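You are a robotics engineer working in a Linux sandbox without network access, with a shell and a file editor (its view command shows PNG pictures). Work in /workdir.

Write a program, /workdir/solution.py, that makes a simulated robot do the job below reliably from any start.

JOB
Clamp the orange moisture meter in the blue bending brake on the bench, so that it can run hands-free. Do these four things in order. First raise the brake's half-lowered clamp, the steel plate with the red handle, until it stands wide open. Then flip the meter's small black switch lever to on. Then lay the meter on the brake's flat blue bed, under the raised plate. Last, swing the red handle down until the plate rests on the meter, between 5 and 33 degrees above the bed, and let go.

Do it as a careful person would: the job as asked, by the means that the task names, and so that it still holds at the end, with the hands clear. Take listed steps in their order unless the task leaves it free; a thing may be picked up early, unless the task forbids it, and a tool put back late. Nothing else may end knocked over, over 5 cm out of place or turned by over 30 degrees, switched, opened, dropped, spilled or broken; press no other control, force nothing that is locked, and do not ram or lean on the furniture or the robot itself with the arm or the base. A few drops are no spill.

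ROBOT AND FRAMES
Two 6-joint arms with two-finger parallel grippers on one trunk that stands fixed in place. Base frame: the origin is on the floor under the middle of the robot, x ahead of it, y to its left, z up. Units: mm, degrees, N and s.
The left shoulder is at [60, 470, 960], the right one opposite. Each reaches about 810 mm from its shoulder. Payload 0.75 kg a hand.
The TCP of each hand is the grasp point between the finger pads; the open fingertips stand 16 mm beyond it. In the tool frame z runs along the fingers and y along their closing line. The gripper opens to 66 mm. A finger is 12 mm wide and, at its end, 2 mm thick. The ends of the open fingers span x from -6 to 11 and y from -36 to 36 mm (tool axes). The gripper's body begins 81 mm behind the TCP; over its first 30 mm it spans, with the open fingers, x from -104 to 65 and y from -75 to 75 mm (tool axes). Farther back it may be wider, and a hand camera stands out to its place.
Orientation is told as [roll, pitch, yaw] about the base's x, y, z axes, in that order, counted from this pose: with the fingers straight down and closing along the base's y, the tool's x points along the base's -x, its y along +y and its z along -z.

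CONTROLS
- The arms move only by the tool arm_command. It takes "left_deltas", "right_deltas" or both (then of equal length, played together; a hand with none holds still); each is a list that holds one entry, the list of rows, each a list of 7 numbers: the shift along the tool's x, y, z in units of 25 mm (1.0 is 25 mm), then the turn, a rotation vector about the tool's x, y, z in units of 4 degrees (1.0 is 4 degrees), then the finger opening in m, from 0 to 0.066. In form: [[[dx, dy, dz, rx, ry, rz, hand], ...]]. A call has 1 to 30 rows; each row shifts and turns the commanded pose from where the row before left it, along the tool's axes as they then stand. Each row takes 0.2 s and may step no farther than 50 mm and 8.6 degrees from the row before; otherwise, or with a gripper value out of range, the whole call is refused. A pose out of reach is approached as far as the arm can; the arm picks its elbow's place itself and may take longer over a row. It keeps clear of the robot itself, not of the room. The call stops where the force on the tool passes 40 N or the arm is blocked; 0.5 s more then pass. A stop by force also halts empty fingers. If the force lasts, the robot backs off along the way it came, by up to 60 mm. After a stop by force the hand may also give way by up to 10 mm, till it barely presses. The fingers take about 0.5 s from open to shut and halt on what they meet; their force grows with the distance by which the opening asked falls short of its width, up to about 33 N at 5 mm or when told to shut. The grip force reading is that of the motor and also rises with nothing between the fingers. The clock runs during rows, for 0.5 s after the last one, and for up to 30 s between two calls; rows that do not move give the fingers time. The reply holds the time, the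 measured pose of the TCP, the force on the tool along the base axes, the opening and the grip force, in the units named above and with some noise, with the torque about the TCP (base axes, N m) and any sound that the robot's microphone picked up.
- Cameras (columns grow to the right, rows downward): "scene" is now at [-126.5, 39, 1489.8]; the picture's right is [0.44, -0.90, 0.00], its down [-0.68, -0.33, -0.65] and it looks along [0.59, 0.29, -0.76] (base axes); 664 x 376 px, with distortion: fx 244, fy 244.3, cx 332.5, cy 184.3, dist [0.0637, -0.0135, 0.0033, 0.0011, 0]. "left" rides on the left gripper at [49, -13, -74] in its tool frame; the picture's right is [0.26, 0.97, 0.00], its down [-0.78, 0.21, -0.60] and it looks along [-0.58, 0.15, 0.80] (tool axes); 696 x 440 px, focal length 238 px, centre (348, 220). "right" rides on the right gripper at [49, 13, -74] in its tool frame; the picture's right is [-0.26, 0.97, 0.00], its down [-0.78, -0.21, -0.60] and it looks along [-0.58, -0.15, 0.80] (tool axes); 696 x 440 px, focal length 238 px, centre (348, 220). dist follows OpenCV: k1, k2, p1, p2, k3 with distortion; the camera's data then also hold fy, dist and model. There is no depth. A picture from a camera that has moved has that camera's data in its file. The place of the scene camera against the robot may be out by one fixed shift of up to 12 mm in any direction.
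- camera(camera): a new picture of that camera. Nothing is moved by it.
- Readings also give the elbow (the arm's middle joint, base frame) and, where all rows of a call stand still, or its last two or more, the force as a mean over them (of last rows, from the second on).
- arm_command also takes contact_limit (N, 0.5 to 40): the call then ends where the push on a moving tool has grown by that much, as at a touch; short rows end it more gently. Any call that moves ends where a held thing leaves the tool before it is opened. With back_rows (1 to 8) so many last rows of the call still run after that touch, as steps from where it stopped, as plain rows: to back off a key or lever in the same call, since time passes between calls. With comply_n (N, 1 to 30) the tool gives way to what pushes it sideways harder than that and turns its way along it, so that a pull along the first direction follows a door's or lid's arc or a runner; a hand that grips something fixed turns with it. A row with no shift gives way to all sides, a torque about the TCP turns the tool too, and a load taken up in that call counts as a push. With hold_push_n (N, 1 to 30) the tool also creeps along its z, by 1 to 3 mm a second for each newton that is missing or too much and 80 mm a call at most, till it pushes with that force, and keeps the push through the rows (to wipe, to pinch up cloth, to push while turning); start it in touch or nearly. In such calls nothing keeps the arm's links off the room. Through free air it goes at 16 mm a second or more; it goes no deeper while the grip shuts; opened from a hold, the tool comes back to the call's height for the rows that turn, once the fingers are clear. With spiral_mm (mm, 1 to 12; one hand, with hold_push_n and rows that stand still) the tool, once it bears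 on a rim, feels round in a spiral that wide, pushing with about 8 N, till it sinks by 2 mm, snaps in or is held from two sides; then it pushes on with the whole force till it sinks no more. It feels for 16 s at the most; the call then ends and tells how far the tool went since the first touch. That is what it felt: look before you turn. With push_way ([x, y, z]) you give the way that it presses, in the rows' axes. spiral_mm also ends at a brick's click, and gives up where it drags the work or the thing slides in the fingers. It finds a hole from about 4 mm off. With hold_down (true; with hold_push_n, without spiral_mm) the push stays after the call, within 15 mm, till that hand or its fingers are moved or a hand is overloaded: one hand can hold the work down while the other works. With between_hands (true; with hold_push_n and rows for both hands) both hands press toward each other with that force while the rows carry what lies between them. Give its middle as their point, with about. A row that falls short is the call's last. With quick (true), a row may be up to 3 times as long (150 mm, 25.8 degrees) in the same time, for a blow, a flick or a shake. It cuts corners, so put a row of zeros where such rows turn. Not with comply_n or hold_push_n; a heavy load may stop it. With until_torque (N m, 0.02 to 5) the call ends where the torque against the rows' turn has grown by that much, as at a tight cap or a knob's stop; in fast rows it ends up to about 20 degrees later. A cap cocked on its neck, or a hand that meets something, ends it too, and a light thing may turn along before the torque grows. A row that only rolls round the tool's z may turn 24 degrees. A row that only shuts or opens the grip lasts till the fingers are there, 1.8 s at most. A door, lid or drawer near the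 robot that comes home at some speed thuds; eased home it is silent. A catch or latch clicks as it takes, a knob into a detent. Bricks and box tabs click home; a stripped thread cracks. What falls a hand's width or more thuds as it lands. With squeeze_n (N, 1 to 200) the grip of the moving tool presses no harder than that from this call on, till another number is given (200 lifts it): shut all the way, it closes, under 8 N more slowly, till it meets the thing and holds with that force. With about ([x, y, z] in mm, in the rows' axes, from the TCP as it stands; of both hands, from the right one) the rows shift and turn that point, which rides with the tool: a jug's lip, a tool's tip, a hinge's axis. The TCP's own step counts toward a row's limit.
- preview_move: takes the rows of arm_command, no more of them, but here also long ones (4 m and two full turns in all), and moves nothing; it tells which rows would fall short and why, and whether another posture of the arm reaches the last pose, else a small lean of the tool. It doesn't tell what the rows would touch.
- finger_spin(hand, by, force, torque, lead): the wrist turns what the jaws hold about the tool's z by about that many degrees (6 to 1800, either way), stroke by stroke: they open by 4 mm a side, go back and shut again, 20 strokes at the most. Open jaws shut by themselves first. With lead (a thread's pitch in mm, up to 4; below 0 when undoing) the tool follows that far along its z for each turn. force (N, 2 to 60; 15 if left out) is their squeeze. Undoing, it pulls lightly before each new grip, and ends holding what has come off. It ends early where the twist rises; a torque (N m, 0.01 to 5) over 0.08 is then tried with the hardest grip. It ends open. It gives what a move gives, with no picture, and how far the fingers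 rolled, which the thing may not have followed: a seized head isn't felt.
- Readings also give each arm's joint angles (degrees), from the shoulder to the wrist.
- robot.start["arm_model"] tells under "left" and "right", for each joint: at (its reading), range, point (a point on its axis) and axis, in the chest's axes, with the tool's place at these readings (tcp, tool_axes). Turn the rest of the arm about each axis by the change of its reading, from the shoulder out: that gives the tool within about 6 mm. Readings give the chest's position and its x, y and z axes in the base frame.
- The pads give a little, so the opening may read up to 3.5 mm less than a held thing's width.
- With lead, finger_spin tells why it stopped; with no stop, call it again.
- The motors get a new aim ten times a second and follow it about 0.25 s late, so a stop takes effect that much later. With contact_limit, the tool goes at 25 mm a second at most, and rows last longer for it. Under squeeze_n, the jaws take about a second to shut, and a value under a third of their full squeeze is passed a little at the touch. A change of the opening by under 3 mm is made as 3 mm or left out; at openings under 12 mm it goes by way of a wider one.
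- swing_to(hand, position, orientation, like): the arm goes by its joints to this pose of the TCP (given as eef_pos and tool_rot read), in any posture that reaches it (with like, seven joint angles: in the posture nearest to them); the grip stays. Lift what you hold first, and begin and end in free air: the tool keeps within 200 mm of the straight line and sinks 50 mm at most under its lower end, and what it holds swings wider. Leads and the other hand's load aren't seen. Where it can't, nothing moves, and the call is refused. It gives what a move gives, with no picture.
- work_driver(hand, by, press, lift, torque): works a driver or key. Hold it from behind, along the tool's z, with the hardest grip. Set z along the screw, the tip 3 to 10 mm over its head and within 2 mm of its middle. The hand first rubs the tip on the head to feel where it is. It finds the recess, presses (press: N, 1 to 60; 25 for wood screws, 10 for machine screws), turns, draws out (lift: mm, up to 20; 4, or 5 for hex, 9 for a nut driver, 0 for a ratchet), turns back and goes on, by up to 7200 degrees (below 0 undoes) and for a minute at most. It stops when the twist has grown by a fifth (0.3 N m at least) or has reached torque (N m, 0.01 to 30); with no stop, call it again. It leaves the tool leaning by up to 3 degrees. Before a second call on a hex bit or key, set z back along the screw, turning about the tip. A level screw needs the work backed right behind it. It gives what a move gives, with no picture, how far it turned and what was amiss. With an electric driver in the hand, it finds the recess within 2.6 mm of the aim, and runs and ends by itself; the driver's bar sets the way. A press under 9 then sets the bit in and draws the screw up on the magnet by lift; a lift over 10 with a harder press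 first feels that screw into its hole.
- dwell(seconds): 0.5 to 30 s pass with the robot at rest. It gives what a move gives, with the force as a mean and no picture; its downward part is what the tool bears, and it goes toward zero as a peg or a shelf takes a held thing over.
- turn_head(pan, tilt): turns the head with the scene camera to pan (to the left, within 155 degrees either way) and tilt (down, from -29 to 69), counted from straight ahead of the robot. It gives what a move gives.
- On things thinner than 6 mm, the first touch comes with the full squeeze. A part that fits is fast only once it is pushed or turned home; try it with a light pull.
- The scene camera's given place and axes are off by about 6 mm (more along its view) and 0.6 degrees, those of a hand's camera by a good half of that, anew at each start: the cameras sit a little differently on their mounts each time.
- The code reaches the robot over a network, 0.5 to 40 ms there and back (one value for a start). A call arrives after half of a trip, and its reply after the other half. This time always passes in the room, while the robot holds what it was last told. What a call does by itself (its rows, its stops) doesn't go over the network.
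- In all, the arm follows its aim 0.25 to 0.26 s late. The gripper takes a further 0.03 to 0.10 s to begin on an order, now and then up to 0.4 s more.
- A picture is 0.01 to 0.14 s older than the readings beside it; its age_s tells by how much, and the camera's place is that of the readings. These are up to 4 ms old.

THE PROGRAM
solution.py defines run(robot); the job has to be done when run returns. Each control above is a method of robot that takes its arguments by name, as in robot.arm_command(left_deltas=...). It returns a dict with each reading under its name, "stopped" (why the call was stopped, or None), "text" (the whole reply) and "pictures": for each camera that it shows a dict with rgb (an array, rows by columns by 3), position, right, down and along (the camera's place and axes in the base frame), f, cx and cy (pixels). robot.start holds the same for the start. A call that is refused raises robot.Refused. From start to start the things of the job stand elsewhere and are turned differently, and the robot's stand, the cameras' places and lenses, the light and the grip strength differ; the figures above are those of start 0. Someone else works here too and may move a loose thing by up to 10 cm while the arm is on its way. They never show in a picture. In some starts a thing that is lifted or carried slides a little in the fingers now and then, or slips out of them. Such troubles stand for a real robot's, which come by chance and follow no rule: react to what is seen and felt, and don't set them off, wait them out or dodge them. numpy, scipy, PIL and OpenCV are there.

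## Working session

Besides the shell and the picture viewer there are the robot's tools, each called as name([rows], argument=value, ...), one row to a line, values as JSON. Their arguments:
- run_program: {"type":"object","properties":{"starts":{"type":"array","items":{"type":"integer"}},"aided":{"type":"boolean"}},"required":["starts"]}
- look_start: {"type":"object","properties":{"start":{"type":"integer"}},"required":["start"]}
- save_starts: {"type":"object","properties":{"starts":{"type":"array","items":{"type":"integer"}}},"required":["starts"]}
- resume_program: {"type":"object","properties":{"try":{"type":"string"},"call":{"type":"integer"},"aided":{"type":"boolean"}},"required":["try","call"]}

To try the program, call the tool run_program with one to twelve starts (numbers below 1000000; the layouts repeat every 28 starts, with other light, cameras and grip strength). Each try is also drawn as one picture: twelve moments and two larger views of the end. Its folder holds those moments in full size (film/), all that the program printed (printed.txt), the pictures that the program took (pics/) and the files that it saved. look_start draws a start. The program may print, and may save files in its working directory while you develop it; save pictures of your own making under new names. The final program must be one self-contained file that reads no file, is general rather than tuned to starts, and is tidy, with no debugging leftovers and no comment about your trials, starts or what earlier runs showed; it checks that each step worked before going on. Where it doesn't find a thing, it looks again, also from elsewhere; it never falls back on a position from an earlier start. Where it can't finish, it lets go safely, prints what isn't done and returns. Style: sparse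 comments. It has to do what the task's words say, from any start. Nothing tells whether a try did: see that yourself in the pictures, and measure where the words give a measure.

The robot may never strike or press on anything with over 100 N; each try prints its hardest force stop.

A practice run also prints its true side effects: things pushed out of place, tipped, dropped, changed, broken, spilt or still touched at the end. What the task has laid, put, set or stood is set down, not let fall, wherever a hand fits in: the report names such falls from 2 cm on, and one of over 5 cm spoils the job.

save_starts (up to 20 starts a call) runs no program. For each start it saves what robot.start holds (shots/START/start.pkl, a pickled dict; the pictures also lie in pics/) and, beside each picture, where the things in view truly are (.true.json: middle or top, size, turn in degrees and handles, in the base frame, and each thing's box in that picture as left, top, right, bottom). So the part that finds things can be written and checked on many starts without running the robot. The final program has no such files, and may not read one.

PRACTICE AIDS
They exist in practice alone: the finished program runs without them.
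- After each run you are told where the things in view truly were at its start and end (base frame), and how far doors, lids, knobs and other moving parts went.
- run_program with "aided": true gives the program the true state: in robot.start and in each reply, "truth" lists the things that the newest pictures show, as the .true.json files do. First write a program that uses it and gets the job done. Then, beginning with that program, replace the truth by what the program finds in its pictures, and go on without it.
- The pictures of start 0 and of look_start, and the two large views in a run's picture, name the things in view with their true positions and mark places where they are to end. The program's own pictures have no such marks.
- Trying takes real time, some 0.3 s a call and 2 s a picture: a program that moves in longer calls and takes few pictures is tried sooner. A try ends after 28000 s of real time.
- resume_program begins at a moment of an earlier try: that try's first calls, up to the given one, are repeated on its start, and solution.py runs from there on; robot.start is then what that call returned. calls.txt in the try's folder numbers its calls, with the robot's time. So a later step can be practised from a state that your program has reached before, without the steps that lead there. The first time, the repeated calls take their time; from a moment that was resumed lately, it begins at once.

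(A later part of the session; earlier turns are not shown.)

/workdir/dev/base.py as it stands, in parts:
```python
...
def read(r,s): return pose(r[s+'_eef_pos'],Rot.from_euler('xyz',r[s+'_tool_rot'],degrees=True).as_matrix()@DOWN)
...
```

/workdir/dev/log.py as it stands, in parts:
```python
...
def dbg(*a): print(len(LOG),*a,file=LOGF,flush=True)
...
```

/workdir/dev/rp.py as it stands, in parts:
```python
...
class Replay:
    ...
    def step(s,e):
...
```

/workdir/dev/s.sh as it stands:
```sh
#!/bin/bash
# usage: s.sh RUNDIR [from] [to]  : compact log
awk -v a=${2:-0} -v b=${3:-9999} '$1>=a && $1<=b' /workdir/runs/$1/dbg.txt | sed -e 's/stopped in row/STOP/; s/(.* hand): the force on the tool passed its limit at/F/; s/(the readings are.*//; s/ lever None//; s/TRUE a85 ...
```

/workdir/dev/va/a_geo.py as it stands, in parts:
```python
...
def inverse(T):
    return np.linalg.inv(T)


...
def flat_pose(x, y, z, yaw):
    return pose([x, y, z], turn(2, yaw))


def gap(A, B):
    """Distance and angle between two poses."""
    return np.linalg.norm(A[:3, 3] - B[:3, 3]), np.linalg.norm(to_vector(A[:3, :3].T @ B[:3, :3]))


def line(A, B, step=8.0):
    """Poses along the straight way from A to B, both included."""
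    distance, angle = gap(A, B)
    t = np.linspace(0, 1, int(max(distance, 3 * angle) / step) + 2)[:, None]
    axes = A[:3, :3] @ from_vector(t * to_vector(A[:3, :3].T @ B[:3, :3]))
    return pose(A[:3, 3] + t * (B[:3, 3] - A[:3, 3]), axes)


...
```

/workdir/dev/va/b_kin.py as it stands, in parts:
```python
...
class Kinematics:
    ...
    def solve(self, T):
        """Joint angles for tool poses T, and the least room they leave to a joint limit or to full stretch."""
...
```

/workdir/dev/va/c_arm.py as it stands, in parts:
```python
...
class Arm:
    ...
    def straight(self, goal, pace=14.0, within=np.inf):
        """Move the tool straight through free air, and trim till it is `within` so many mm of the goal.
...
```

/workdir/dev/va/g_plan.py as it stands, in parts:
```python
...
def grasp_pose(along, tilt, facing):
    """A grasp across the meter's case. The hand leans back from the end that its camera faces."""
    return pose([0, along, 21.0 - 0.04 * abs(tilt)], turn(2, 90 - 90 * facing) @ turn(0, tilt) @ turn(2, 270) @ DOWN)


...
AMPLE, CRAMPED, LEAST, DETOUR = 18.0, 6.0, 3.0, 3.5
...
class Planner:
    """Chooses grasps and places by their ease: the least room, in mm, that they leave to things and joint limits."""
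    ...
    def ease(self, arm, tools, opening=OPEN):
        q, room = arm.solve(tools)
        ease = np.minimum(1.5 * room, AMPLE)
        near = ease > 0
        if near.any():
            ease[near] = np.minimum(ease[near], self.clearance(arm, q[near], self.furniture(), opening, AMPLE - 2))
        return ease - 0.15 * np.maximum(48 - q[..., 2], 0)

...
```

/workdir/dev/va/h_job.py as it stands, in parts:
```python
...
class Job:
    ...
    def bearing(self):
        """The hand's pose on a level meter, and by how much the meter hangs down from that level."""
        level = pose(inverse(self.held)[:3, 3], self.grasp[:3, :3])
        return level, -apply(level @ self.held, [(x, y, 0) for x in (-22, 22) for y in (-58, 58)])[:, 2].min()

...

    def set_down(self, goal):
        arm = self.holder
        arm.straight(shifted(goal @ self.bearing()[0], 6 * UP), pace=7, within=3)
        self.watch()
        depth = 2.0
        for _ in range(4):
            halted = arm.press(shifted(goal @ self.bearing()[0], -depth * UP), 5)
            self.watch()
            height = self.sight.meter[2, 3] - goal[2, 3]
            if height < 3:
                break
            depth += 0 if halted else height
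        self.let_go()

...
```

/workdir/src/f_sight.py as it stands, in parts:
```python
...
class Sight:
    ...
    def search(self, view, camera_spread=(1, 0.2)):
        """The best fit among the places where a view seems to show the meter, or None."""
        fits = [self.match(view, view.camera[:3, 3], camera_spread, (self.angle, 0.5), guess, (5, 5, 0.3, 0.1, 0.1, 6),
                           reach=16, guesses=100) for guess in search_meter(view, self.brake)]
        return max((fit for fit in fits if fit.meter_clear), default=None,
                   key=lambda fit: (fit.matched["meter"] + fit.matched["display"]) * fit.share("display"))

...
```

run_program(starts=[121,127,128,129,130,131,132,133,134,135,136,137], aided=true)

```text
start 121: the program ran to its end; ended at 255 s after 133 calls; force stops 0; side effects: none; picture: runs/027_start121/film.png
truly, at the start (base frame, mm): flashing brake clamp middle [570.0, 170.0, 1035.0], turned to 35.0 degrees (shut 0.0, open 85.0); moisture meter power switch middle [372.0, -36.0, 904.0], turned to -0.0 degrees (shut 0.0, open 50.0); moisture meter middle [379.0, 4.0, 874.0], turned -9.0 degrees; flashing brake bed top [570.0, 105.0, 960.0], turned 0.0 degrees; emergency light cord middle [565.0, 413.0, 1117.0]; anchors tilt bin middle [487.0, 267.0, 1321.0], turned to -0.0 degrees (shut 0.0, open 42.0); duct fan wheel middle [577.0, 620.0, 960.0], turned to -0.0 degrees (shut 0.0, open 360.0); barb tees tilt bin middle [612.0, 267.0, 1321.0], turned to -0.0 degrees (shut 0.0, open 42.0)
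truly, at the end (base frame, mm): flashing brake clamp middle [570.0, 157.0, 1014.0], turned to 18.8 degrees (shut 0.0, open 85.0); moisture meter power switch middle [511.0, 68.0, 1004.0], turned to 49.9 degrees (shut 0.0, open 50.0); moisture meter middle [522.0, 94.0, 974.0], turned -24.0 degrees; flashing brake bed top [570.0, 105.0, 960.0], turned 0.0 degrees; anchors tilt bin middle [487.0, 267.0, 1321.0], turned to -0.0 degrees (shut 0.0, open 42.0)
truly, parts that move: flashing brake clamp turns from 0 (shut) to 85 (open) degrees: 35 at the start, 18.8 to 85 on the way, 18.8 at the end; moisture meter power switch turns from 0 (shut) to 50 (open) degrees: -0 at the start, -0 to 49.9 on the way, 49.9 at the end; anchors tilt bin turns from 0 (shut) to 42 (open) degrees: -0 at the start, -0 to -0 on the way, -0 at the end; duct fan wheel turns from 0 (shut) to 360 (open) degrees: -0 at the start, -0 to -0 on the way, -0 at the end; barb tees tilt bin turns from 0 (shut) to 42 (open) degrees: -0 at the start, -0 to -0 on the way, -0 at the end; flashing brake apron lever turns from 0 (shut) to 92 (open) degrees: -0 at the start, -0 to -0 on the way, -0 at the end; clamps tilt bin turns from 0 (shut) to 42 (open) degrees: -0 at the start, -0 to -0 on the way, -0 at the end; flashing strip leg turns from 0 (shut) to 110 (open) degrees: 0 at the start, 0 to 0 on the way, 0 at the end
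Done: the meter is on, and the plate rests on it at 19 degrees.

start 127: the program ran to its end; ended at 297 s after 164 calls; force stops 0; side effects: none; picture: runs/027_start127/film.png
truly, at the start (base frame, mm): flashing brake clamp middle [570.0, 170.0, 1035.0], turned to 35.0 degrees (shut 0.0, open 85.0); moisture meter power switch middle [445.0, 15.0, 904.0], turned to -0.0 degrees (shut 0.0, open 50.0); moisture meter middle [407.0, -1.0, 874.0], turned 113.0 degrees; flashing brake bed top [570.0, 105.0, 960.0], turned 0.0 degrees; emergency light cord middle [565.0, 413.0, 1117.0]; anchors tilt bin middle [487.0, 267.0, 1321.0], turned to -0.0 degrees (shut 0.0, open 42.0); duct fan wheel middle [577.0, 620.0, 960.0], turned to -0.0 degrees (shut 0.0, open 360.0); barb tees tilt bin middle [612.0, 267.0, 1321.0], turned to -0.0 degrees (shut 0.0, open 42.0)
truly, at the end (base frame, mm): flashing brake clamp middle [570.0, 157.0, 1013.0], turned to 17.8 degrees (shut 0.0, open 85.0); moisture meter power switch middle [492.0, 87.0, 1004.0], turned to 50.0 degrees (shut 0.0, open 50.0); moisture meter middle [517.0, 101.0, 974.0], turned -60.0 degrees; flashing brake bed top [570.0, 105.0, 960.0], turned 0.0 degrees; anchors tilt bin middle [487.0, 267.0, 1321.0], turned to -0.0 degrees (shut 0.0, open 42.0)
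truly, parts that move: flashing brake clamp turns from 0 (shut) to 85 (open) degrees: 35 at the start, 17.8 to 85 on the way, 17.8 at the end; moisture meter power switch turns from 0 (shut) to 50 (open) degrees: -0 at the start, -0 to 50 on the way, 50 at the end; anchors tilt bin turns from 0 (shut) to 42 (open) degrees: -0 at the start, -0 to -0 on the way, -0 at the end; duct fan wheel turns from 0 (shut) to 360 (open) degrees: -0 at the start, -0 to -0 on the way, -0 at the end; barb tees tilt bin turns from 0 (shut) to 42 (open) degrees: -0 at the start, -0 to -0 on the way, -0 at the end; flashing brake apron lever turns from 0 (shut) to 92 (open) degrees: -0 at the start, -0 to -0 on the way, -0 at the end; clamps tilt bin turns from 0 (shut) to 42 (open) degrees: -0 at the start, -0 to -0 on the way, -0 at the end; flashing strip leg turns from 0 (shut) to 110 (open) degrees: 0 at the start, 0 to 0 on the way, 0 at the end
Done: the meter is on, and the plate rests on it at 18 degrees.

start 128: the program ran to its end; ended at 312 s after 166 calls; force stops 7, the hardest at 40 N; side effects: none; picture: runs/027_start128/film.png
truly, at the start (base frame, mm): flashing brake clamp middle [570.0, 170.0, 1035.0], turned to 35.0 degrees (shut 0.0, open 85.0); moisture meter power switch middle [383.0, 32.0, 904.0], turned to -0.0 degrees (shut 0.0, open 50.0); moisture meter middle [423.0, 24.0, 874.0], turned -102.0 degrees; flashing brake bed top [570.0, 105.0, 960.0], turned 0.0 degrees; emergency light cord middle [565.0, 413.0, 1117.0]; anchors tilt bin middle [487.0, 267.0, 1321.0], turned to -0.0 degrees (shut 0.0, open 42.0); duct fan wheel middle [577.0, 620.0, 960.0], turned to -0.0 degrees (shut 0.0, open 360.0); barb tees tilt bin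 middle [612.0, 267.0, 1321.0], turned to -0.0 degrees (shut 0.0, open 42.0)
truly, at the end (base frame, mm): flashing brake clamp middle [570.0, 156.0, 1011.0], turned to 16.3 degrees (shut 0.0, open 85.0); moisture meter power switch middle [496.0, 58.0, 1004.0], turned to 50.0 degrees (shut 0.0, open 50.0); moisture meter middle [510.0, 82.0, 974.0], turned -31.0 degrees; flashing brake bed top [570.0, 105.0, 960.0], turned 0.0 degrees; anchors tilt bin middle [487.0, 267.0, 1321.0], turned to -0.0 degrees (shut 0.0, open 42.0)
truly, parts that move: flashing brake clamp turns from 0 (shut) to 85 (open) degrees: 35 at the start, 16.3 to 85 on the way, 16.3 at the end; moisture meter power switch turns from 0 (shut) to 50 (open) degrees: -0 at the start, -0 to 50 on the way, 50 at the end; anchors tilt bin turns from 0 (shut) to 42 (open) degrees: -0 at the start, -0 to -0 on the way, -0 at the end; duct fan wheel turns from 0 (shut) to 360 (open) degrees: -0 at the start, -0 to -0 on the way, -0 at the end; barb tees tilt bin turns from 0 (shut) to 42 (open) degrees: -0 at the start, -0 to -0 on the way, -0 at the end; flashing brake apron lever turns from 0 (shut) to 92 (open) degrees: -0 at the start, -0 to -0 on the way, -0 at the end; clamps tilt bin turns from 0 (shut) to 42 (open) degrees: -0 at the start, -0 to -0 on the way, -0 at the end; flashing strip leg turns from 0 (shut) to 110 (open) degrees: 0 at the start, 0 to 0 on the way, 0 at the end
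Done: the meter is on, and the plate rests on it at 16 degrees.

start 129: the program ran to its end; ended at 302 s after 165 calls; force stops 0; side effects: none; picture: runs/027_start129/film.png
truly, at the start (base frame, mm): flashing brake clamp middle [570.0, 170.0, 1035.0], turned to 35.0 degrees (shut 0.0, open 85.0); moisture meter power switch middle [366.0, 31.0, 904.0], turned to -0.0 degrees (shut 0.0, open 50.0); moisture meter middle [359.0, 71.0, 874.0], turned 11.0 degrees; flashing brake bed top [570.0, 105.0, 960.0], turned 0.0 degrees; emergency light cord middle [565.0, 413.0, 1117.0]; anchors tilt bin middle [487.0, 267.0, 1321.0], turned to -0.0 degrees (shut 0.0, open 42.0); duct fan wheel middle [577.0, 620.0, 960.0], turned to -0.0 degrees (shut 0.0, open 360.0); barb tees tilt bin middle [612.0, 267.0, 1321.0], turned to -0.0 degrees (shut 0.0, open 42.0)
truly, at the end (base frame, mm): flashing brake clamp middle [570.0, 156.0, 1012.0], turned to 17.0 degrees (shut 0.0, open 85.0); moisture meter power switch middle [495.0, 74.0, 1004.0], turned to 49.9 degrees (shut 0.0, open 50.0); moisture meter middle [517.0, 92.0, 974.0], turned -51.0 degrees; flashing brake bed top [570.0, 105.0, 960.0], turned 0.0 degrees; anchors tilt bin middle [487.0, 267.0, 1321.0], turned to -0.0 degrees (shut 0.0, open 42.0)
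truly, parts that move: flashing brake clamp turns from 0 (shut) to 85 (open) degrees: 35 at the start, 17 to 85 on the way, 17 at the end; moisture meter power switch turns from 0 (shut) to 50 (open) degrees: -0 at the start, -0 to 49.9 on the way, 49.9 at the end; anchors tilt bin turns from 0 (shut) to 42 (open) degrees: -0 at the start, -0 to -0 on the way, -0 at the end; duct fan wheel turns from 0 (shut) to 360 (open) degrees: -0 at the start, -0 to -0 on the way, -0 at the end; barb tees tilt bin turns from 0 (shut) to 42 (open) degrees: -0 at the start, -0 to -0 on the way, -0 at the end; flashing brake apron lever turns from 0 (shut) to 92 (open) degrees: -0 at the start, -0 to -0 on the way, -0 at the end; clamps tilt bin turns from 0 (shut) to 42 (open) degrees: -0 at the start, -0 to -0 on the way, -0 at the end; flashing strip leg turns from 0 (shut) to 110 (open) degrees: 0 at the start, 0 to 0 on the way, 0 at the end
Done: the meter is on, and the plate rests on it at 16 degrees.

start 130: the program ran to its end; ended at 244 s after 133 calls; force stops 0; side effects: none; picture: runs/027_start130/film.png
truly, at the start (base frame, mm): flashing brake clamp middle [620.0, 120.0, 1035.0], turned to 35.0 degrees (shut 0.0, open 85.0); moisture meter power switch middle [397.0, -89.0, 904.0], turned to -0.0 degrees (shut 0.0, open 50.0); moisture meter middle [402.0, -49.0, 874.0], turned -7.0 degrees; flashing brake bed top [620.0, 55.0, 960.0], turned 0.0 degrees; emergency light cord middle [615.0, 363.0, 1117.0]; anchors tilt bin middle [538.0, 217.0, 1321.0], turned to -0.0 degrees (shut 0.0, open 42.0); duct fan wheel middle [627.0, 570.0, 960.0], turned to -0.0 degrees (shut 0.0, open 360.0)
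truly, at the end (base frame, mm): flashing brake clamp middle [620.0, 107.0, 1014.0], turned to 18.5 degrees (shut 0.0, open 85.0); moisture meter power switch middle [548.0, 18.0, 1004.0], turned to 50.0 degrees (shut 0.0, open 50.0); moisture meter middle [562.0, 42.0, 974.0], turned -30.0 degrees; flashing brake bed top [620.0, 55.0, 960.0], turned 0.0 degrees; anchors tilt bin middle [538.0, 217.0, 1321.0], turned to -0.0 degrees (shut 0.0, open 42.0)
truly, parts that move: flashing brake clamp turns from 0 (shut) to 85 (open) degrees: 35 at the start, 18.5 to 85 on the way, 18.5 at the end; moisture meter power switch turns from 0 (shut) to 50 (open) degrees: -0 at the start, -0 to 50 on the way, 50 at the end; anchors tilt bin turns from 0 (shut) to 42 (open) degrees: -0 at the start, -0 to -0 on the way, -0 at the end; duct fan wheel turns from 0 (shut) to 360 (open) degrees: -0 at the start, -0 to -0 on the way, -0 at the end; flashing brake apron lever turns from 0 (shut) to 92 (open) degrees: -0 at the start, -0 to -0 on the way, -0 at the end; barb tees tilt bin turns from 0 (shut) to 42 (open) degrees: -0 at the start, -0 to -0 on the way, -0 at the end; clamps tilt bin turns from 0 (shut) to 42 (open) degrees: -0 at the start, -0 to -0 on the way, -0 at the end; flashing strip leg turns from 0 (shut) to 110 (open) degrees: 0 at the start, 0 to 0 on the way, 0 at the end
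Done: the meter is on, and the plate rests on it at 18 degrees.

start 131: the program ran to its end; ended at 302 s after 164 calls; force stops 0; side effects: none; picture: runs/027_start131/film.png
truly, at the start (base frame, mm): flashing brake clamp middle [570.0, 170.0, 1035.0], turned to 35.0 degrees (shut 0.0, open 85.0); moisture meter power switch middle [445.0, 6.0, 904.0], turned to -0.0 degrees (shut 0.0, open 50.0); moisture meter middle [406.0, -6.0, 874.0], turned 107.0 degrees; flashing brake bed top [570.0, 105.0, 960.0], turned 0.0 degrees; emergency light cord middle [565.0, 413.0, 1117.0]; anchors tilt bin middle [487.0, 267.0, 1321.0], turned to -0.0 degrees (shut 0.0, open 42.0); duct fan wheel middle [577.0, 620.0, 960.0], turned to -0.0 degrees (shut 0.0, open 360.0); barb tees tilt bin middle [612.0, 267.0, 1321.0], turned to -0.0 degrees (shut 0.0, open 42.0)
truly, at the end (base frame, mm): flashing brake clamp middle [570.0, 157.0, 1012.0], turned to 17.4 degrees (shut 0.0, open 85.0); moisture meter power switch middle [501.0, 85.0, 1004.0], turned to 49.9 degrees (shut 0.0, open 50.0); moisture meter middle [526.0, 99.0, 974.0], turned -60.0 degrees; flashing brake bed top [570.0, 105.0, 960.0], turned 0.0 degrees; anchors tilt bin middle [487.0, 267.0, 1321.0], turned to -0.0 degrees (shut 0.0, open 42.0)
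truly, parts that move: flashing brake clamp turns from 0 (shut) to 85 (open) degrees: 35 at the start, 17.4 to 85 on the way, 17.4 at the end; moisture meter power switch turns from 0 (shut) to 50 (open) degrees: -0 at the start, -0 to 49.9 on the way, 49.9 at the end; anchors tilt bin turns from 0 (shut) to 42 (open) degrees: -0 at the start, -0 to -0 on the way, -0 at the end; duct fan wheel turns from 0 (shut) to 360 (open) degrees: -0 at the start, -0 to -0 on the way, -0 at the end; barb tees tilt bin turns from 0 (shut) to 42 (open) degrees: -0 at the start, -0 to -0 on the way, -0 at the end; flashing brake apron lever turns from 0 (shut) to 92 (open) degrees: -0 at the start, -0 to -0 on the way, -0 at the end; clamps tilt bin turns from 0 (shut) to 42 (open) degrees: -0 at the start, -0 to -0 on the way, -0 at the end; flashing strip leg turns from 0 (shut) to 110 (open) degrees: 0 at the start, 0 to 0 on the way, 0 at the end
Done: the meter is on, and the plate rests on it at 17 degrees.

start 132: the program ran to its end; ended at 272 s after 146 calls; force stops 0; side effects: none; picture: runs/027_start132/film.png
truly, at the start (base frame, mm): flashing brake clamp middle [570.0, 120.0, 1035.0], turned to 35.0 degrees (shut 0.0, open 85.0); moisture meter power switch middle [417.0, -77.0, 904.0], turned to -0.0 degrees (shut 0.0, open 50.0); moisture meter middle [449.0, -52.0, 874.0], turned -52.0 degrees; flashing brake bed top [570.0, 55.0, 960.0], turned 0.0 degrees; emergency light cord middle [565.0, 363.0, 1117.0]; anchors tilt bin middle [488.0, 217.0, 1321.0], turned to -0.0 degrees (shut 0.0, open 42.0); duct fan wheel middle [577.0, 570.0, 960.0], turned to -0.0 degrees (shut 0.0, open 360.0); duct fan power switch middle [580.0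, 686.0, 907.0], turned to -0.0 degrees (shut 0.0, open 50.0); barb tees tilt bin middle [612.0, 217.0, 1321.0], turned to -0.0 degrees (shut 0.0, open 42.0)
truly, at the end (base frame, mm): flashing brake clamp middle [570.0, 107.0, 1015.0], turned to 19.0 degrees (shut 0.0, open 85.0); moisture meter power switch middle [520.0, 20.0, 1004.0], turned to 49.9 degrees (shut 0.0, open 50.0); moisture meter middle [534.0, 44.0, 974.0], turned -30.0 degrees; flashing brake bed top [570.0, 55.0, 960.0], turned 0.0 degrees; anchors tilt bin middle [488.0, 217.0, 1321.0], turned to -0.0 degrees (shut 0.0, open 42.0)
truly, parts that move: flashing brake clamp turns from 0 (shut) to 85 (open) degrees: 35 at the start, 19 to 85 on the way, 19 at the end; moisture meter power switch turns from 0 (shut) to 50 (open) degrees: -0 at the start, -0 to 49.9 on the way, 49.9 at the end; anchors tilt bin turns from 0 (shut) to 42 (open) degrees: -0 at the start, -0 to -0 on the way, -0 at the end; duct fan wheel turns from 0 (shut) to 360 (open) degrees: -0 at the start, -0 to -0 on the way, -0 at the end; duct fan power switch turns from 0 (shut) to 50 (open) degrees: -0 at the start, -0 to -0 on the way, -0 at the end; barb tees tilt bin turns from 0 (shut) to 42 (open) degrees: -0 at the start, -0 to -0 on the way, -0 at the end; flashing brake apron lever turns from 0 (shut) to 92 (open) degrees: -0 at the start, -0 to -0 on the way, -0 at the end; clamps tilt bin turns from 0 (shut) to 42 (open) degrees: -0 at the start, -0 to -0 on the way, -0 at the end
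Done: the meter is on, and the plate rests on it at 19 degrees.

start 133: the program ran to its end; ended at 297 s after 173 calls; force stops 0; side effects: none; picture: runs/027_start133/film.png
truly, at the start (base frame, mm): flashing brake clamp middle [570.0, 220.0, 1035.0], turned to 35.0 degrees (shut 0.0, open 85.0); moisture meter power switch middle [366.0, 21.0, 904.0], turned to -0.0 degrees (shut 0.0, open 50.0); moisture meter middle [379.0, 60.0, 874.0], turned -19.0 degrees; flashing brake bed top [570.0, 155.0, 960.0], turned 0.0 degrees; emergency light cord middle [565.0, 463.0, 1117.0]; anchors tilt bin middle [487.0, 317.0, 1321.0], turned to -0.0 degrees (shut 0.0, open 42.0); duct fan wheel middle [577.0, 670.0, 960.0], turned to -0.0 degrees (shut 0.0, open 360.0); barb tees tilt bin middle [612.0, 317.0, 1321.0], turned to -0.0 degrees (shut 0.0, open 42.0)
truly, at the end (base frame, mm): flashing brake clamp middle [570.0, 207.0, 1013.0], turned to 17.8 degrees (shut 0.0, open 85.0); moisture meter power switch middle [531.0, 137.0, 1004.0], turned to 50.0 degrees (shut 0.0, open 50.0); moisture meter middle [556.0, 151.0, 974.0], turned -60.0 degrees; flashing brake bed top [570.0, 155.0, 960.0], turned 0.0 degrees; anchors tilt bin middle [487.0, 317.0, 1321.0], turned to -0.0 degrees (shut 0.0, open 42.0)
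truly, parts that move: flashing brake clamp turns from 0 (shut) to 85 (open) degrees: 35 at the start, 17.8 to 85 on the way, 17.8 at the end; moisture meter power switch turns from 0 (shut) to 50 (open) degrees: -0 at the start, -0 to 50 on the way, 50 at the end; anchors tilt bin turns from 0 (shut) to 42 (open) degrees: -0 at the start, -0 to -0 on the way, -0 at the end; duct fan wheel turns from 0 (shut) to 360 (open) degrees: -0 at the start, -0 to -0 on the way, -0 at the end; barb tees tilt bin turns from 0 (shut) to 42 (open) degrees: -0 at the start, -0 to -0 on the way, -0 at the end; flashing brake apron lever turns from 0 (shut) to 92 (open) degrees: -0 at the start, -0 to -0 on the way, -0 at the end; clamps tilt bin turns from 0 (shut) to 42 (open) degrees: -0 at the start, -0 to -0 on the way, -0 at the end; flashing strip leg turns from 0 (shut) to 110 (open) degrees: 0 at the start, 0 to 0 on the way, 0 at the end
Trying again: the meter isn't where it was.
Done: the meter is on, and the plate rests on it at 17 degrees.

start 134: the program ran to its end; ended at 293 s after 153 calls; force stops 0; side effects: none; picture: runs/027_start134/film.png
truly, at the start (base frame, mm): flashing brake clamp middle [570.0, 120.0, 1035.0], turned to 35.0 degrees (shut 0.0, open 85.0); moisture meter power switch middle [409.0, -69.0, 904.0], turned to -0.0 degrees (shut 0.0, open 50.0); moisture meter middle [444.0, -48.0, 874.0], turned -58.0 degrees; flashing brake bed top [570.0, 55.0, 960.0], turned 0.0 degrees; emergency light cord middle [565.0, 363.0, 1117.0]; duct fan wheel middle [577.0, 570.0, 960.0], turned to -0.0 degrees (shut 0.0, open 360.0); anchors tilt bin middle [488.0, 217.0, 1321.0], turned to -0.0 degrees (shut 0.0, open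 42.0); duct fan power switch middle [580.0, 686.0, 907.0], turned to -0.0 degrees (shut 0.0, open 50.0); barb tees tilt bin middle [612.0, 217.0, 1321.0], turned to -0.0 degrees (shut 0.0, open 42.0)
truly, at the end (base frame, mm): flashing brake clamp middle [570.0, 108.0, 1015.0], turned to 19.3 degrees (shut 0.0, open 85.0); moisture meter power switch middle [520.0, 21.0, 1004.0], turned to 49.9 degrees (shut 0.0, open 50.0); moisture meter middle [534.0, 46.0, 974.0], turned -30.0 degrees; flashing brake bed top [570.0, 55.0, 960.0], turned 0.0 degrees; anchors tilt bin middle [488.0, 217.0, 1321.0], turned to -0.0 degrees (shut 0.0, open 42.0)
truly, parts that move: flashing brake clamp turns from 0 (shut) to 85 (open) degrees: 35 at the start, 19.3 to 85 on the way, 19.3 at the end; moisture meter power switch turns from 0 (shut) to 50 (open) degrees: -0 at the start, -0 to 49.9 on the way, 49.9 at the end; duct fan wheel turns from 0 (shut) to 360 (open) degrees: -0 at the start, -0 to -0 on the way, -0 at the end; anchors tilt bin turns from 0 (shut) to 42 (open) degrees: -0 at the start, -0 to -0 on the way, -0 at the end; duct fan power switch turns from 0 (shut) to 50 (open) degrees: -0 at the start, -0 to -0 on the way, -0 at the end; barb tees tilt bin turns from 0 (shut) to 42 (open) degrees: -0 at the start, -0 to -0 on the way, -0 at the end; flashing brake apron lever turns from 0 (shut) to 92 (open) degrees: -0 at the start, -0 to -0 on the way, -0 at the end; clamps tilt bin turns from 0 (shut) to 42 (open) degrees: -0 at the start, -0 to -0 on the way, -0 at the end
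Trying again: the meter slipped out of the fingers.
Done: the meter is on, and the plate rests on it at 19 degrees.

start 135: the program ran to its end; ended at 291 s after 152 calls; force stops 0; side effects: none; picture: runs/027_start135/film.png
truly, at the start (base frame, mm): flashing brake clamp middle [570.0, 120.0, 1035.0], turned to 35.0 degrees (shut 0.0, open 85.0); moisture meter power switch middle [427.0, -77.0, 904.0], turned to -0.0 degrees (shut 0.0, open 50.0); moisture meter middle [429.0, -37.0, 874.0], turned -3.0 degrees; flashing brake bed top [570.0, 55.0, 960.0], turned 0.0 degrees; emergency light cord middle [565.0, 363.0, 1117.0]; anchors tilt bin middle [488.0, 217.0, 1321.0], turned to -0.0 degrees (shut 0.0, open 42.0); duct fan wheel middle [577.0, 570.0, 960.0], turned to -0.0 degrees (shut 0.0, open 360.0); barb tees tilt bin middle [612.0, 217.0, 1321.0], turned to -0.0 degrees (shut 0.0, open 42.0)
truly, at the end (base frame, mm): flashing brake clamp middle [570.0, 108.0, 1015.0], turned to 19.2 degrees (shut 0.0, open 85.0); moisture meter power switch middle [547.0, 21.0, 1004.0], turned to 49.9 degrees (shut 0.0, open 50.0); moisture meter middle [561.0, 45.0, 974.0], turned -30.0 degrees; flashing brake bed top [570.0, 55.0, 960.0], turned 0.0 degrees; anchors tilt bin middle [488.0, 217.0, 1321.0], turned to -0.0 degrees (shut 0.0, open 42.0)
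truly, parts that move: flashing brake clamp turns from 0 (shut) to 85 (open) degrees: 35 at the start, 19.2 to 85 on the way, 19.2 at the end; moisture meter power switch turns from 0 (shut) to 50 (open) degrees: -0 at the start, -0 to 49.9 on the way, 49.9 at the end; anchors tilt bin turns from 0 (shut) to 42 (open) degrees: -0 at the start, -0 to -0 on the way, -0 at the end; duct fan wheel turns from 0 (shut) to 360 (open) degrees: -0 at the start, -0 to -0 on the way, -0 at the end; barb tees tilt bin turns from 0 (shut) to 42 (open) degrees: -0 at the start, -0 to -0 on the way, -0 at the end; flashing brake apron lever turns from 0 (shut) to 92 (open) degrees: -0 at the start, -0 to -0 on the way, -0 at the end; clamps tilt bin turns from 0 (shut) to 42 (open) degrees: -0 at the start, -0 to -0 on the way, -0 at the end; flashing strip leg turns from 0 (shut) to 110 (open) degrees: 0 at the start, 0 to 0 on the way, 0 at the end
Trying again: the meter isn't where it was.
Done: the meter is on, and the plate rests on it at 19 degrees.

start 136: the program ran to its end; ended at 348 s after 184 calls; force stops 2, the hardest at 40 N; side effects: none; picture: runs/027_start136/film.png
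truly, at the start (base frame, mm): flashing brake clamp middle [620.0, 170.0, 1035.0], turned to 35.0 degrees (shut 0.0, open 85.0); moisture meter power switch middle [437.0, 25.0, 904.0], turned to -0.0 degrees (shut 0.0, open 50.0); moisture meter middle [476.0, 36.0, 874.0], turned -75.0 degrees; flashing brake bed top [620.0, 105.0, 960.0], turned 0.0 degrees; emergency light cord middle [615.0, 413.0, 1117.0]; anchors tilt bin middle [538.0, 267.0, 1321.0], turned to -0.0 degrees (shut 0.0, open 42.0); duct fan wheel middle [627.0, 620.0, 960.0], turned to -0.0 degrees (shut 0.0, open 360.0); barb tees tilt bin middle [663.0, 267.0, 1321.0], turned to -0.0 degrees (shut 0.0, open 42.0)
truly, at the end (base frame, mm): flashing brake clamp middle [620.0, 157.0, 1014.0], turned to 18.2 degrees (shut 0.0, open 85.0); moisture meter power switch middle [557.0, 69.0, 1004.0], turned to 50.0 degrees (shut 0.0, open 50.0); moisture meter middle [573.0, 92.0, 974.0], turned -35.0 degrees; flashing brake bed top [620.0, 105.0, 960.0], turned 0.0 degrees; anchors tilt bin middle [538.0, 267.0, 1321.0], turned to -0.0 degrees (shut 0.0, open 42.0)
truly, parts that move: flashing brake clamp turns from 0 (shut) to 85 (open) degrees: 35 at the start, 18.2 to 85 on the way, 18.2 at the end; moisture meter power switch turns from 0 (shut) to 50 (open) degrees: -0 at the start, -0 to 50 on the way, 50 at the end; anchors tilt bin turns from 0 (shut) to 42 (open) degrees: -0 at the start, -0 to -0 on the way, -0 at the end; duct fan wheel turns from 0 (shut) to 360 (open) degrees: -0 at the start, -0 to -0 on the way, -0 at the end; barb tees tilt bin turns from 0 (shut) to 42 (open) degrees: -0 at the start, -0 to -0 on the way, -0 at the end; flashing brake apron lever turns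 from 0 (shut) to 92 (open) degrees: -0 at the start, -0 to -0 on the way, -0 at the end; clamps tilt bin turns from 0 (shut) to 42 (open) degrees: -0 at the start, -0 to -0 on the way, -0 at the end; flashing strip leg turns from 0 (shut) to 110 (open) degrees: 0 at the start, 0 to 0 on the way, 0 at the end
Done: the meter is on, and the plate rests on it at 18 degrees.

start 137: the program ran to its end; ended at 323 s after 168 calls; force stops 1, the hardest at 40 N; side effects: none; picture: runs/027_start137/film.png
truly, at the start (base frame, mm): flashing brake clamp middle [570.0, 120.0, 1035.0], turned to 35.0 degrees (shut 0.0, open 85.0); moisture meter power switch middle [359.0, -69.0, 904.0], turned to -0.0 degrees (shut 0.0, open 50.0); moisture meter middle [392.0, -46.0, 874.0], turned -56.0 degrees; flashing brake bed top [570.0, 55.0, 960.0], turned 0.0 degrees; emergency light cord middle [565.0, 363.0, 1117.0]; duct fan wheel middle [577.0, 570.0, 960.0], turned to -0.0 degrees (shut 0.0, open 360.0); anchors tilt bin middle [488.0, 217.0, 1321.0], turned to -0.0 degrees (shut 0.0, open 42.0); duct fan power switch middle [580.0, 686.0, 907.0], turned to -0.0 degrees (shut 0.0, open 50.0); barb tees tilt bin middle [612.0, 217.0, 1321.0], turned to -0.0 degrees (shut 0.0, open 42.0)
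truly, at the end (base frame, mm): flashing brake clamp middle [570.0, 106.0, 1011.0], turned to 16.1 degrees (shut 0.0, open 85.0); moisture meter power switch middle [513.0, 28.0, 1004.0], turned to 50.0 degrees (shut 0.0, open 50.0); moisture meter middle [538.0, 42.0, 974.0], turned -60.0 degrees; flashing brake bed top [570.0, 55.0, 960.0], turned 0.0 degrees; anchors tilt bin middle [488.0, 217.0, 1321.0], turned to -0.0 degrees (shut 0.0, open 42.0)
truly, parts that move: flashing brake clamp turns from 0 (shut) to 85 (open) degrees: 35 at the start, 16.1 to 85 on the way, 16.1 at the end; moisture meter power switch turns from 0 (shut) to 50 (open) degrees: -0 at the start, -0 to 50 on the way, 50 at the end; duct fan wheel turns from 0 (shut) to 360 (open) degrees: -0 at the start, -0 to -0 on the way, -0 at the end; anchors tilt bin turns from 0 (shut) to 42 (open) degrees: -0 at the start, -0 to -0 on the way, -0 at the end; duct fan power switch turns from 0 (shut) to 50 (open) degrees: -0 at the start, -0 to -0 on the way, -0 at the end; barb tees tilt bin turns from 0 (shut) to 42 (open) degrees: -0 at the start, -0 to -0 on the way, -0 at the end; flashing brake apron lever turns from 0 (shut) to 92 (open) degrees: -0 at the start, -0 to -0 on the way, -0 at the end; clamps tilt bin turns from 0 (shut) to 42 (open) degrees: -0 at the start, -0 to -0 on the way, -0 at the end
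Done: the meter is on, and the plate rests on it at 16 degrees.
```

```bash
cd /workdir && for r in 027_start128 027_start136 027_start137; do echo $r; dev/s.sh $r | grep -E '==|!!|STOP' | cut -c1-95; done
```

```text
027_start128
2 == swing 85.0
16 l n 1 t 33.1 at [ 481.9 252.5 1067.8] F [ 4 3 -2] o 11.8 STOP 1 F 40 N (the readings stopped
24 == find_meter
25 == carry left g-36 t38 c+1 (-185.0,-205.0,0.0|-105.0)
25 == take left g-36 t38 c+1
36 == set_down (-185.0,-205.0,0.0|-105.0)
40 == let_go
45 == carry left g-22 t10 c+1 (-230.0,-145.0,0.0|0.0)
45 == take left g-22 t10 c+1
65 == set_down (-230.0,-145.0,0.0|0.0)
69 == let_go
74 == flip left g36 t-20 c-1 g-14 t46 c+1
74 == take left g36 t-20 c-1
88 == stroke right g-14 t46 c+1 4
102 == let_go
107 == carry right g-36 t44 c+1 (-50.0,-146.0,100.0|-25.0)
107 == take right g-36 t44 c+1
130 == set_down (-50.0,-146.0,100.0|-25.0)
131 r n 30 t 239.7 at [ 500.2 44.3 1039.1] F [-22 -24 -11] o 55.2 STOP 18 F 40 N (the readin st
132 r n 24 t 240.8 at [ 501. 45.2 1039.7] F [-5 -6 -2] o 55.2 STOP 3 F 40 N (the reading stoppe
134 r n 29 t 243.9 at [ 500.5 45.1 1036.5] F [ -9 -10 -5] o 55.2 STOP 6 F 40 N (the reading sto
136 r n 27 t 246.4 at [ 499.7 45.1 1039. ] F [-10 -10 -6] o 55.2 STOP 3 F 40 N (the reading sto
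138 r n 25 t 248.8 at [ 499.3 45.3 1038.6] F [-4 -4 -1] o 55.2 STOP 3 F 40 N (the reading stopp
140 r n 20 t 251.3 at [ 498.4 44.6 1033.1] F [-16 -16 -9] o 55.2 STOP 4 F 40 N (the reading sto
141 == let_go
146 == lower_clamp
146 == swing 15.75
027_start136
2 == swing 85.0
23 == find_meter
24 == carry right g-36 t55 c+1 (-230.0,-205.0,0.0|0.0)
24 == carry left g-10 t38 c+1 (-170.0,-225.0,0.0|-75.0)
24 == take left g-10 t38 c+1
35 == set_down (-170.0,-225.0,0.0|-75.0)
40 == let_go
45 == carry right g-22 t55 c+1 (-215.0,-225.0,0.0|0.0)
45 == carry right g-10 t55 c+1 (-215.0,-225.0,0.0|0.0)
45 == carry right g-22 t60 c+1 (-215.0,-205.0,0.0|15.0)
45 == carry right g-36 t55 c+1 (-215.0,-205.0,0.0|15.0)
45 == carry right g-36 t60 c+1 (-215.0,-205.0,0.0|0.0)
45 == carry right g2 t30 c+1 (-185.0,-225.0,0.0|-75.0)
45 == take right g2 t30 c+1
57 == set_down (-185.0,-225.0,0.0|-75.0)
61 == let_go
66 == carry right g-2 t15 c-1 (-215.0,-225.0,0.0|0.0)
66 == take right g-2 t15 c-1
80 r n 17 t 150.0 at [467.6 16.8 893.8] F [-20 -24 -6] o 55.6 STOP 7 F 40 N (the reading stoppe
82 r n 18 t 151.5 at [466.9 17.6 901.6] F [-22 -25 -6] o 55.6 STOP 3 F 40 N (the reading stoppe
89 == set_down (-215.0,-225.0,0.0|0.0)
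93 == let_go
98 == flip left g36 t0 c-1 g-15 t50 c+1
98 == take left g36 t0 c-1
113 == stroke right g-15 t50 c+1 4
129 == let_go
134 == carry right g-36 t60 c+1 (-50.0,-146.0,100.0|-35.0)
134 == take right g-36 t60 c+1
156 == set_down (-50.0,-146.0,100.0|-35.0)
160 == let_go
165 == lower_clamp
165 == swing 17.5
027_start137
2 == swing 85.0
24 == find_meter
25 == carry right g-10 t20 c+1 (-200.0,-225.0,0.0|-135.0)
25 == take right g-10 t20 c+1
40 == set_down (-200.0,-225.0,0.0|-135.0)
44 == let_go
49 == flip right g36 t-40 c-1 g-11 t30 c+1
49 == take right g36 t-40 c-1
67 == stroke left g-11 t30 c+1 4
85 == let_go
90 == carry left g-10 t30 c+1 (-185.0,-225.0,0.0|-120.0)
90 == take left g-10 t30 c+1
102 == set_down (-185.0,-225.0,0.0|-120.0)
106 == let_go
111 == carry right g-10 t44 c+1 (-40.0,-146.0,100.0|-60.0)
111 == take right g-10 t44 c+1
134 == set_down (-40.0,-146.0,100.0|-60.0)
135 r n 10 t 257.5 at [517.7 37.9 990. ] F [-14 -17 -8] o 55.4 STOP 6 F 40 N (the reading stopp
141 == let_go
146 == lower_clamp
146 == swing 15.5
```

```bash
cd /workdir && cat > dev/err.py <<'E'
import re,sys,glob,numpy as np
for d in sorted(glob.glob(f'/workdir/runs/{sys.argv[1]}_*')):
    E=[];tilt=0
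    for ln in open(d+'/dbg.txt'):
        if ' LOOK ' in ln and 'NOMETER' not in ln:
            m=re.findall(r'\((-?[\d.]+),(-?[\d.]+),(-?[\d.]+)\|(-?[\d.]+)\)',ln)
            if len(m)==2: a,b=np.array(m,float);e=a-b;e[3]=(e[3]+180)%360-180;E.append(e);tilt=max(tilt,int(re.search(r'tilt(\d+)',ln).group(1)))
    print(d[-8:],len(E),np.abs(E).max(0).round(1),'tilt',tilt)
E
python3 dev/err.py 027
```

```text
start121 27 [1.4 3.1 3.2 0.8] tilt 1
start127 39 [2.5 2.6 3.7 1. ] tilt 2
start128 41 [ 2.4  5.  29.9  0.7] tilt 23
start129 36 [2.4 4.9 3.2 0.8] tilt 1
start130 27 [2.5 1.7 2.7 0.8] tilt 2
start131 38 [4.9 3.8 4.7 0.8] tilt 2
start132 31 [2.5 2.8 4.8 1.1] tilt 4
start133 38 [3.1 3.3 5.5 0.8] tilt 2
start134 31 [1.7 5.8 3.9 0.8] tilt 2
start135 33 [13.8  2.8  3.3  0.8] tilt 2
start136 45 [7.3 2.3 2.8 1. ] tilt 2
start137 35 [1.6 2.9 4.5 0.8] tilt 2
```

```bash
cd /workdir && dev/s.sh 027_start128 112 146 | cut -c1-215; cd runs/027_start128; ls fit_1[2-4]*
```

```text
112 r n 4 t 198.2 at [339.6 11.5 921.2] F [-11 -14 2] o 65.8 
113 r n 4 t 199.5 at [338.5 25.4 906.4] F [-10 -14 2] o 65.8 
114 LOOK r [ 0.4 0.7 0.7 -0.3 0.2 0. ] be 111/0.90 br 191/0.53 me 135/0.77 di 71/0.93 a85.3 (-227.5,-144.2,0.0|0.7) tcp [ -1.2 -53.1 46.1] t44 ON TRUE (-226.9,-144.5,0.0|1.0) tilt0 sw25
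115 r n 9 t 202.1 at [341.2 43.2 881.4] F [ -7 -11 4] o 65.8 
116 r n 5 t 203.8 at [340.8 44.1 881.3] F [ -7 -10 4] o 55.4 
117 LOOK r held [-1. 0. -2.3 0.1 0.7 -0. ] be 51/0.88 br 139/0.62 me 115/0.67 di 83/0.88 a85.3 (-227.9,-144.2,-1.7|0.5) tcp [ 0.3 -34.8 20.1] t43 ON TRUE (-225.9,-143.5,0.0|1.0) tilt0 sw25
118 r n 14 t 207.4 at [337.5 6. 936.1] F [13 17 -6] o 55.2 
119 LOOK r held [ 2. 0.1 2.7 0. -0.5 0.1] be 87/0.78 br 248/0.57 me 126/0.69 di 62/0.81 a85.3 (-227.5,-189.0,29.4|-1.6) tcp [ 0.4 -40.8 38.6] t59 ON TRUE (-227.2,-185.5,7.0|-2.0) tilt16 sw25
120 r n 16 t 211.9 at [ 334.7 -39.1 1039.4] F [12 15 -1] o 55.2 
121 LOOK r held [ 0.3 -0. -1.2 -0.2 -0.4 0.1] be 23/0.73 br 418/0.79 me 127/0.70 di 62/0.72 a85.3 (-230.0,-234.2,129.1|-5.3) tcp [ 0.5 -40.5 38.5] t60 ON TRUE (-229.6,-230.5,108.0|-5.0) tilt16 sw25
122 r n 13 t 215.4 at [ 367.1 -34.5 1054. ] F [-15 -14 -8] o 55.2 
123 LOOK r held [-0.5 -0.1 1.2 -0.2 -0.1 -0.2] be 38/0.68 br 396/0.77 me 124/0.60 di 58/0.70 a85.3 (-198.5,-233.5,144.9|-6.2) tcp [ 0.8 -40.7 37.2] t65 ON TRUE (-197.7,-228.5,115.0|-6.0) tilt21 sw25
124 r n 13 t 219.9 at [ 386.8 -6.7 1060.1] F [-12 -16 -6] o 55.2 
125 LOOK r held [-0.3 -0.2 -0. 0.2 0.1 -0.1] be 81/0.80 br 303/0.66 me 121/0.66 di 58/0.70 a85.3 (-173.5,-205.6,148.4|-18.1) tcp [ 0.4 -42.5 37.9] t65 ON TRUE (-172.0,-201.2,119.0|-18.0) tilt22 sw25
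126 r n 18 t 225.3 at [ 438. 16. 1061.9] F [-16 -17 -8] o 55.2 
127 LOOK r held [1.8 0.3 0.3 0. 0.4 0.2] be 78/0.89 br 315/0.68 cl 10/0.40 me 120/0.71 di 57/0.68 a85.3 (-119.4,-183.4,150.3|-21.2) tcp [ 0.2 -42.8 37.8] t65 ON TRUE (-119.3,-179.1,121.0|-21.0) tilt22 sw25
128 r n 30 t 233.1 at [ 498.8 40.9 1061.9] F [-8 -8 -3] o 55.2 
129 r n 3 t 234.2 at [ 502.2 39.7 1061.2] F [ -8 -11 -4] o 55.2 
130 LOOK r held [-2.2 2.9 -0.8 -0.9 -0.4 -0.3] be 78/0.74 br 343/0.75 cl 61/0.41 me 120/0.78 di 57/0.60 a85.3 (-56.5,-159.5,148.4|-26.1) tcp [ 0. -42.8 37.1] t66 ON TRUE (-54.8,-156.8,119.0|-26.0) tilt23 sw25
130 == set_down (-50.0,-146.0,100.0|-25.0)
131 r n 30 t 239.7 at [ 500.2 44.3 1039.1] F [-22 -24 -11] o 55.2 STOP 18 F 40 N (the readin stopped in row 18 (right hand)=the force on the tool passed its limit at 40 N 
132 r n 24 t 240.8 at [ 501. 45.2 1039.7] F [-5 -6 -2] o 55.2 STOP 3 F 40 N (the reading stopped in row 3 (right hand)=the force on the tool passed its limit at 40 N 
133 LOOK r held [-0.1 -0.3 -0.6 0.1 0.1 0.1] be 80/0.74 br 345/0.81 cl 40/0.36 me 120/0.79 di 57/0.60 a85.3 (-55.7,-156.4,127.4|-25.5) tcp [ 0.1 -42.8 37.2] t66 ON TRUE (-53.7,-153.9,99.0|-25.0) tilt22 sw25
134 r n 29 t 243.9 at [ 500.5 45.1 1036.5] F [ -9 -10 -5] o 55.2 STOP 6 F 40 N (the reading stopped in row 6 (right hand)=the force on the tool passed its limit at 40 N 
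135 LOOK r held [-0.1 -0.3 0.4 -0.1 -0.2 -0.2] be 81/0.73 br 343/0.82 cl 39/0.34 me 120/0.79 di 57/0.60 a85.3 (-56.1,-156.5,125.2|-25.6) tcp [ 0. -42.8 37.2] t66 ON TRUE (-53.7,-153.9,97.0|-25.0) tilt22 sw25
136 r n 27 t 246.4 at [ 499.7 45.1 1039. ] F [-10 -10 -6] o 55.2 STOP 3 F 40 N (the reading stopped in row 3 (right hand)=the force on the tool passed its limit at 40 N 
137 LOOK r held [ 0.6 0. -0. 0.1 0.2 0.1] be 81/0.75 br 344/0.79 cl 43/0.46 me 120/0.79 di 57/0.61 a85.3 (-56.4,-155.7,127.5|-25.5) tcp [ 0.1 -42.8 37.2] t66 ON TRUE (-54.7,-152.9,100.0|-25.0) tilt22 sw25
138 r n 25 t 248.8 at [ 499.3 45.3 1038.6] F [-4 -4 -1] o 55.2 STOP 3 F 40 N (the reading stopped in row 3 (right hand)=the force on the tool passed its limit at 40 N 
139 LOOK r held [-0.1 0. -0.2 0. -0. 0. ] be 81/0.75 br 348/0.81 cl 43/0.42 me 121/0.79 di 58/0.62 a85.3 (-57.3,-154.7,127.6|-25.5) tcp [ 0. -42.5 37.2] t65 ON TRUE (-55.7,-151.9,101.0|-25.0) tilt20 sw25
140 r n 20 t 251.3 at [ 498.4 44.6 1033.1] F [-16 -16 -9] o 55.2 STOP 4 F 40 N (the reading stopped in row 4 (right hand)=the force on the tool passed its limit at 40 N 
141 LOOK r held [-0.2 0.2 0.1 -0. 0. 0. ] be 81/0.74 br 334/0.81 cl 39/0.37 me 120/0.77 di 58/0.61 a85.3 (-58.5,-155.4,122.2|-25.4) tcp [ 0.1 -42.5 37.3] t65 ON TRUE (-56.7,-152.9,95.0|-25.0) tilt21 sw25
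141 == let_go
142 r n 1 t 253.4 at [ 498.5 45.3 1033.9] F [15 16 4] o 55.2 
143 r n 5 t 255.1 at [ 499. 46.4 1034.8] F [20 20 7] o 66.0 
144 r n 8 t 257.3 at [ 489.6 30.9 1073.2] F [24 26 8] o 66.0 
145 r n 10 t 259.8 at [ 476.5 -3. 1089.1] F [22 22 8] o 66.0 
146 LOOK r [ 1. -0.4 0.2 -0. 0.1 0. ] be 78/0.80 br 411/0.73 cl 56/0.73 me 85/0.84 di 42/0.70 a85.3 (-62.8,-158.1,100.0|-31.0) tcp [ 12.9 -73.5 128.3] t45 ON TRUE (-63.3,-158.6,100.0|-31.0) tilt0 sw25
146 == lower_clamp
146 == swing 15.75
fit_121_right.jpg
fit_123_right.jpg
fit_125_right.jpg
fit_127_right.jpg
fit_130_right.jpg
fit_133_right.jpg
fit_135_right.jpg
fit_137_right.jpg
fit_139_right.jpg
fit_141_right.jpg
fit_146_right.jpg
```

```bash
cd /workdir && cat > dev/sag.py <<'E'
import re,sys,glob,numpy as np,collections
rows=[]
for d in sorted(glob.glob('/workdir/runs/01[1278]_*')+glob.glob('/workdir/runs/02[1567]_*')):
    cur=None
    for ln in open(d+'/dbg.txt'):
        w=ln.split()
        if w[1]=='==' and w[2]=='take': cur=dict(run=d[14:],i=w[0],g=int(w[4][1:])*int(w[6][1:]),side=w[3][0],L=[]);rows.append(cur)
        if w[1]=='LOOK' and w[3]=='held' and cur and 'tcp' in ln:
            m=re.search(r'tcp \[(.*?)\] t(-?\d+)',ln);cur['L'].append([*map(float,m.group(1).split()),float(m.group(2))])
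rows=[r for r in rows if len(r['L'])>2]
by=collections.defaultdict(list)
for r in rows:
    L=np.array(r['L']);d=L-L[0];k=np.abs(d[:,3]).argmax();by[r['g']].append(abs(d[k,3]))
    if abs(d[k,3])>4 or np.abs(d[:,1:3]).max()>4: print(r['run'],r['i'],r['side'],'g',r['g'],'t',L[:,3].astype(int),'z',L[:,2].round().astype(int))
for g in sorted(by): print(g,len(by[g]),np.percentile(by[g],[50,90,100]))
E
python3 dev/sag.py
```

```text
011_start33 108 l g -10 t [44 44 44 43 42 42 42 42] z [20 20 20 25 34 34 34 34]
012_start18 52 r g -10 t [37 37 37 37 38] z [18 34 34 34 34]
012_start24 46 r g 14 t [16 15 15 15 16 15 15 15] z [20 20 20 21 36 38 38 38]
017_start17 84 l g -10 t [20 20 20 20 20 20 20] z [21 21 21 21 21 26 26]
017_start19 34 r g -10 t [-38 -38 -38 -38 -39] z [18 18 39 39 39]
017_start20 97 r g -10 t [44 44 42 42 42 42 42 42 44] z [18 18 26 26 26 26 26 26 26]
017_start23 87 r g -10 t [38 38 37 38 38 38 38] z [19 19 19 25 25 25 25]
017_start27 25 l g -36 t [30 29 29 29 29 30] z [21 28 28 28 28 28]
018_start102 80 r g -36 t [43 43 43 43 48 48 48 48 47] z [19 19 18 19 18 18 18 18 18]
021_start114 25 r g 2 t [-30 -27 -24 -24 -24 -30] z [20 22 26 26 26 25]
021_start114 113 r g -22 t [50 50 53 55 55 55 58 58 58 58 55 52] z [18 18 20 21 21 22 24 24 24 23 24 24]
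025_start100 79 l g -10 t [30 30 30 30 30] z [20 32 32 32 32]
026_start123 82 r g -22 t [49 49 54 54 53 57 57 57 57 51] z [17 17 19 19 19 22 21 21 21 22]
027_start128 25 l g -36 t [38 38 38 37] z [19 37 37 37]
027_start128 107 r g -36 t [43 59 60 65 65 65 66 66 66 66 65 65] z [20 39 38 37 38 38 37 37 37 37 37 37]
027_start134 103 r g -10 t [50 50 50 50 49 49 49 49 49] z [20 20 20 20 26 25 25 25 25]
-36 19 [ 1.   4.2 23. ]
-22 33 [0.  3.6 8. ]
-10 125 [0. 1. 4.]
2 31 [1. 1. 6.]
14 5 [1.  2.2 3. ]
```

```bash
cd /workdir && python3 - <<'E'
p='src/h_job.py';s=open(p).read()
old='''    def set_down(self, goal):
        arm = self.holder
        arm.straight('''
new='''    def set_down(self, goal):
        arm = self.holder
        # Where the meter has sagged in the fingers, the hand leans to level it, as far as there is room.
        leans = line(self.bearing()[0], inverse(self.held))[1:]
        if len(leans) > 1:
            for lean in leans[np.minimum.accumulate(self.plan.ease(arm, goal @ leans)) > LEAST]:
                self.grasp = lean
        arm.straight('''
assert old in s
s=s.replace(old,new);open(p,'w').write(s)
E
cat > dev/lv2.py <<'E'
exec(open('/workdir/dev/rp.py').read())
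R=Replay('027_start128')
for e in R.ev:
    if e['i']>130 or e['kind']=='set_down' and e['i']==130: break
    R.step(e)
J=Job.__new__(Job);J.rig,J.sight=R.rig,R.sight;J.plan=Planner(J.rig,J.sight);J.held=R.held;J.holder=arm=R.rig.arms['right'];J.grasp=grasp_pose(-36,44,1)
goal=R.sight.brake@flat_pose(-50,-146,100,-25)
leans=line(J.bearing()[0],inverse(J.held))[1:]
print(J.bearing()[1],[round(gap(l,J.grasp)[1],1) for l in leans],J.plan.ease(arm,goal@leans),arm.solve(goal@leans)[0][[0,-1]])
E
python3 dev/lv2.py
```

```text
35.607586666583785 [np.float64(2.5), np.float64(4.9), np.float64(7.4), np.float64(9.8), np.float64(12.3), np.float64(14.8), np.float64(17.2), np.float64(19.7), np.float64(22.1)] [18.  18.  18.  18.  18.  16.9 12.7  9.4  7.2] [[ 45.5  41.5  50.9  20.4  44.3 153.4]
 [ 44.4  35.4  73.1  70.7  18.8 102.7]]
```

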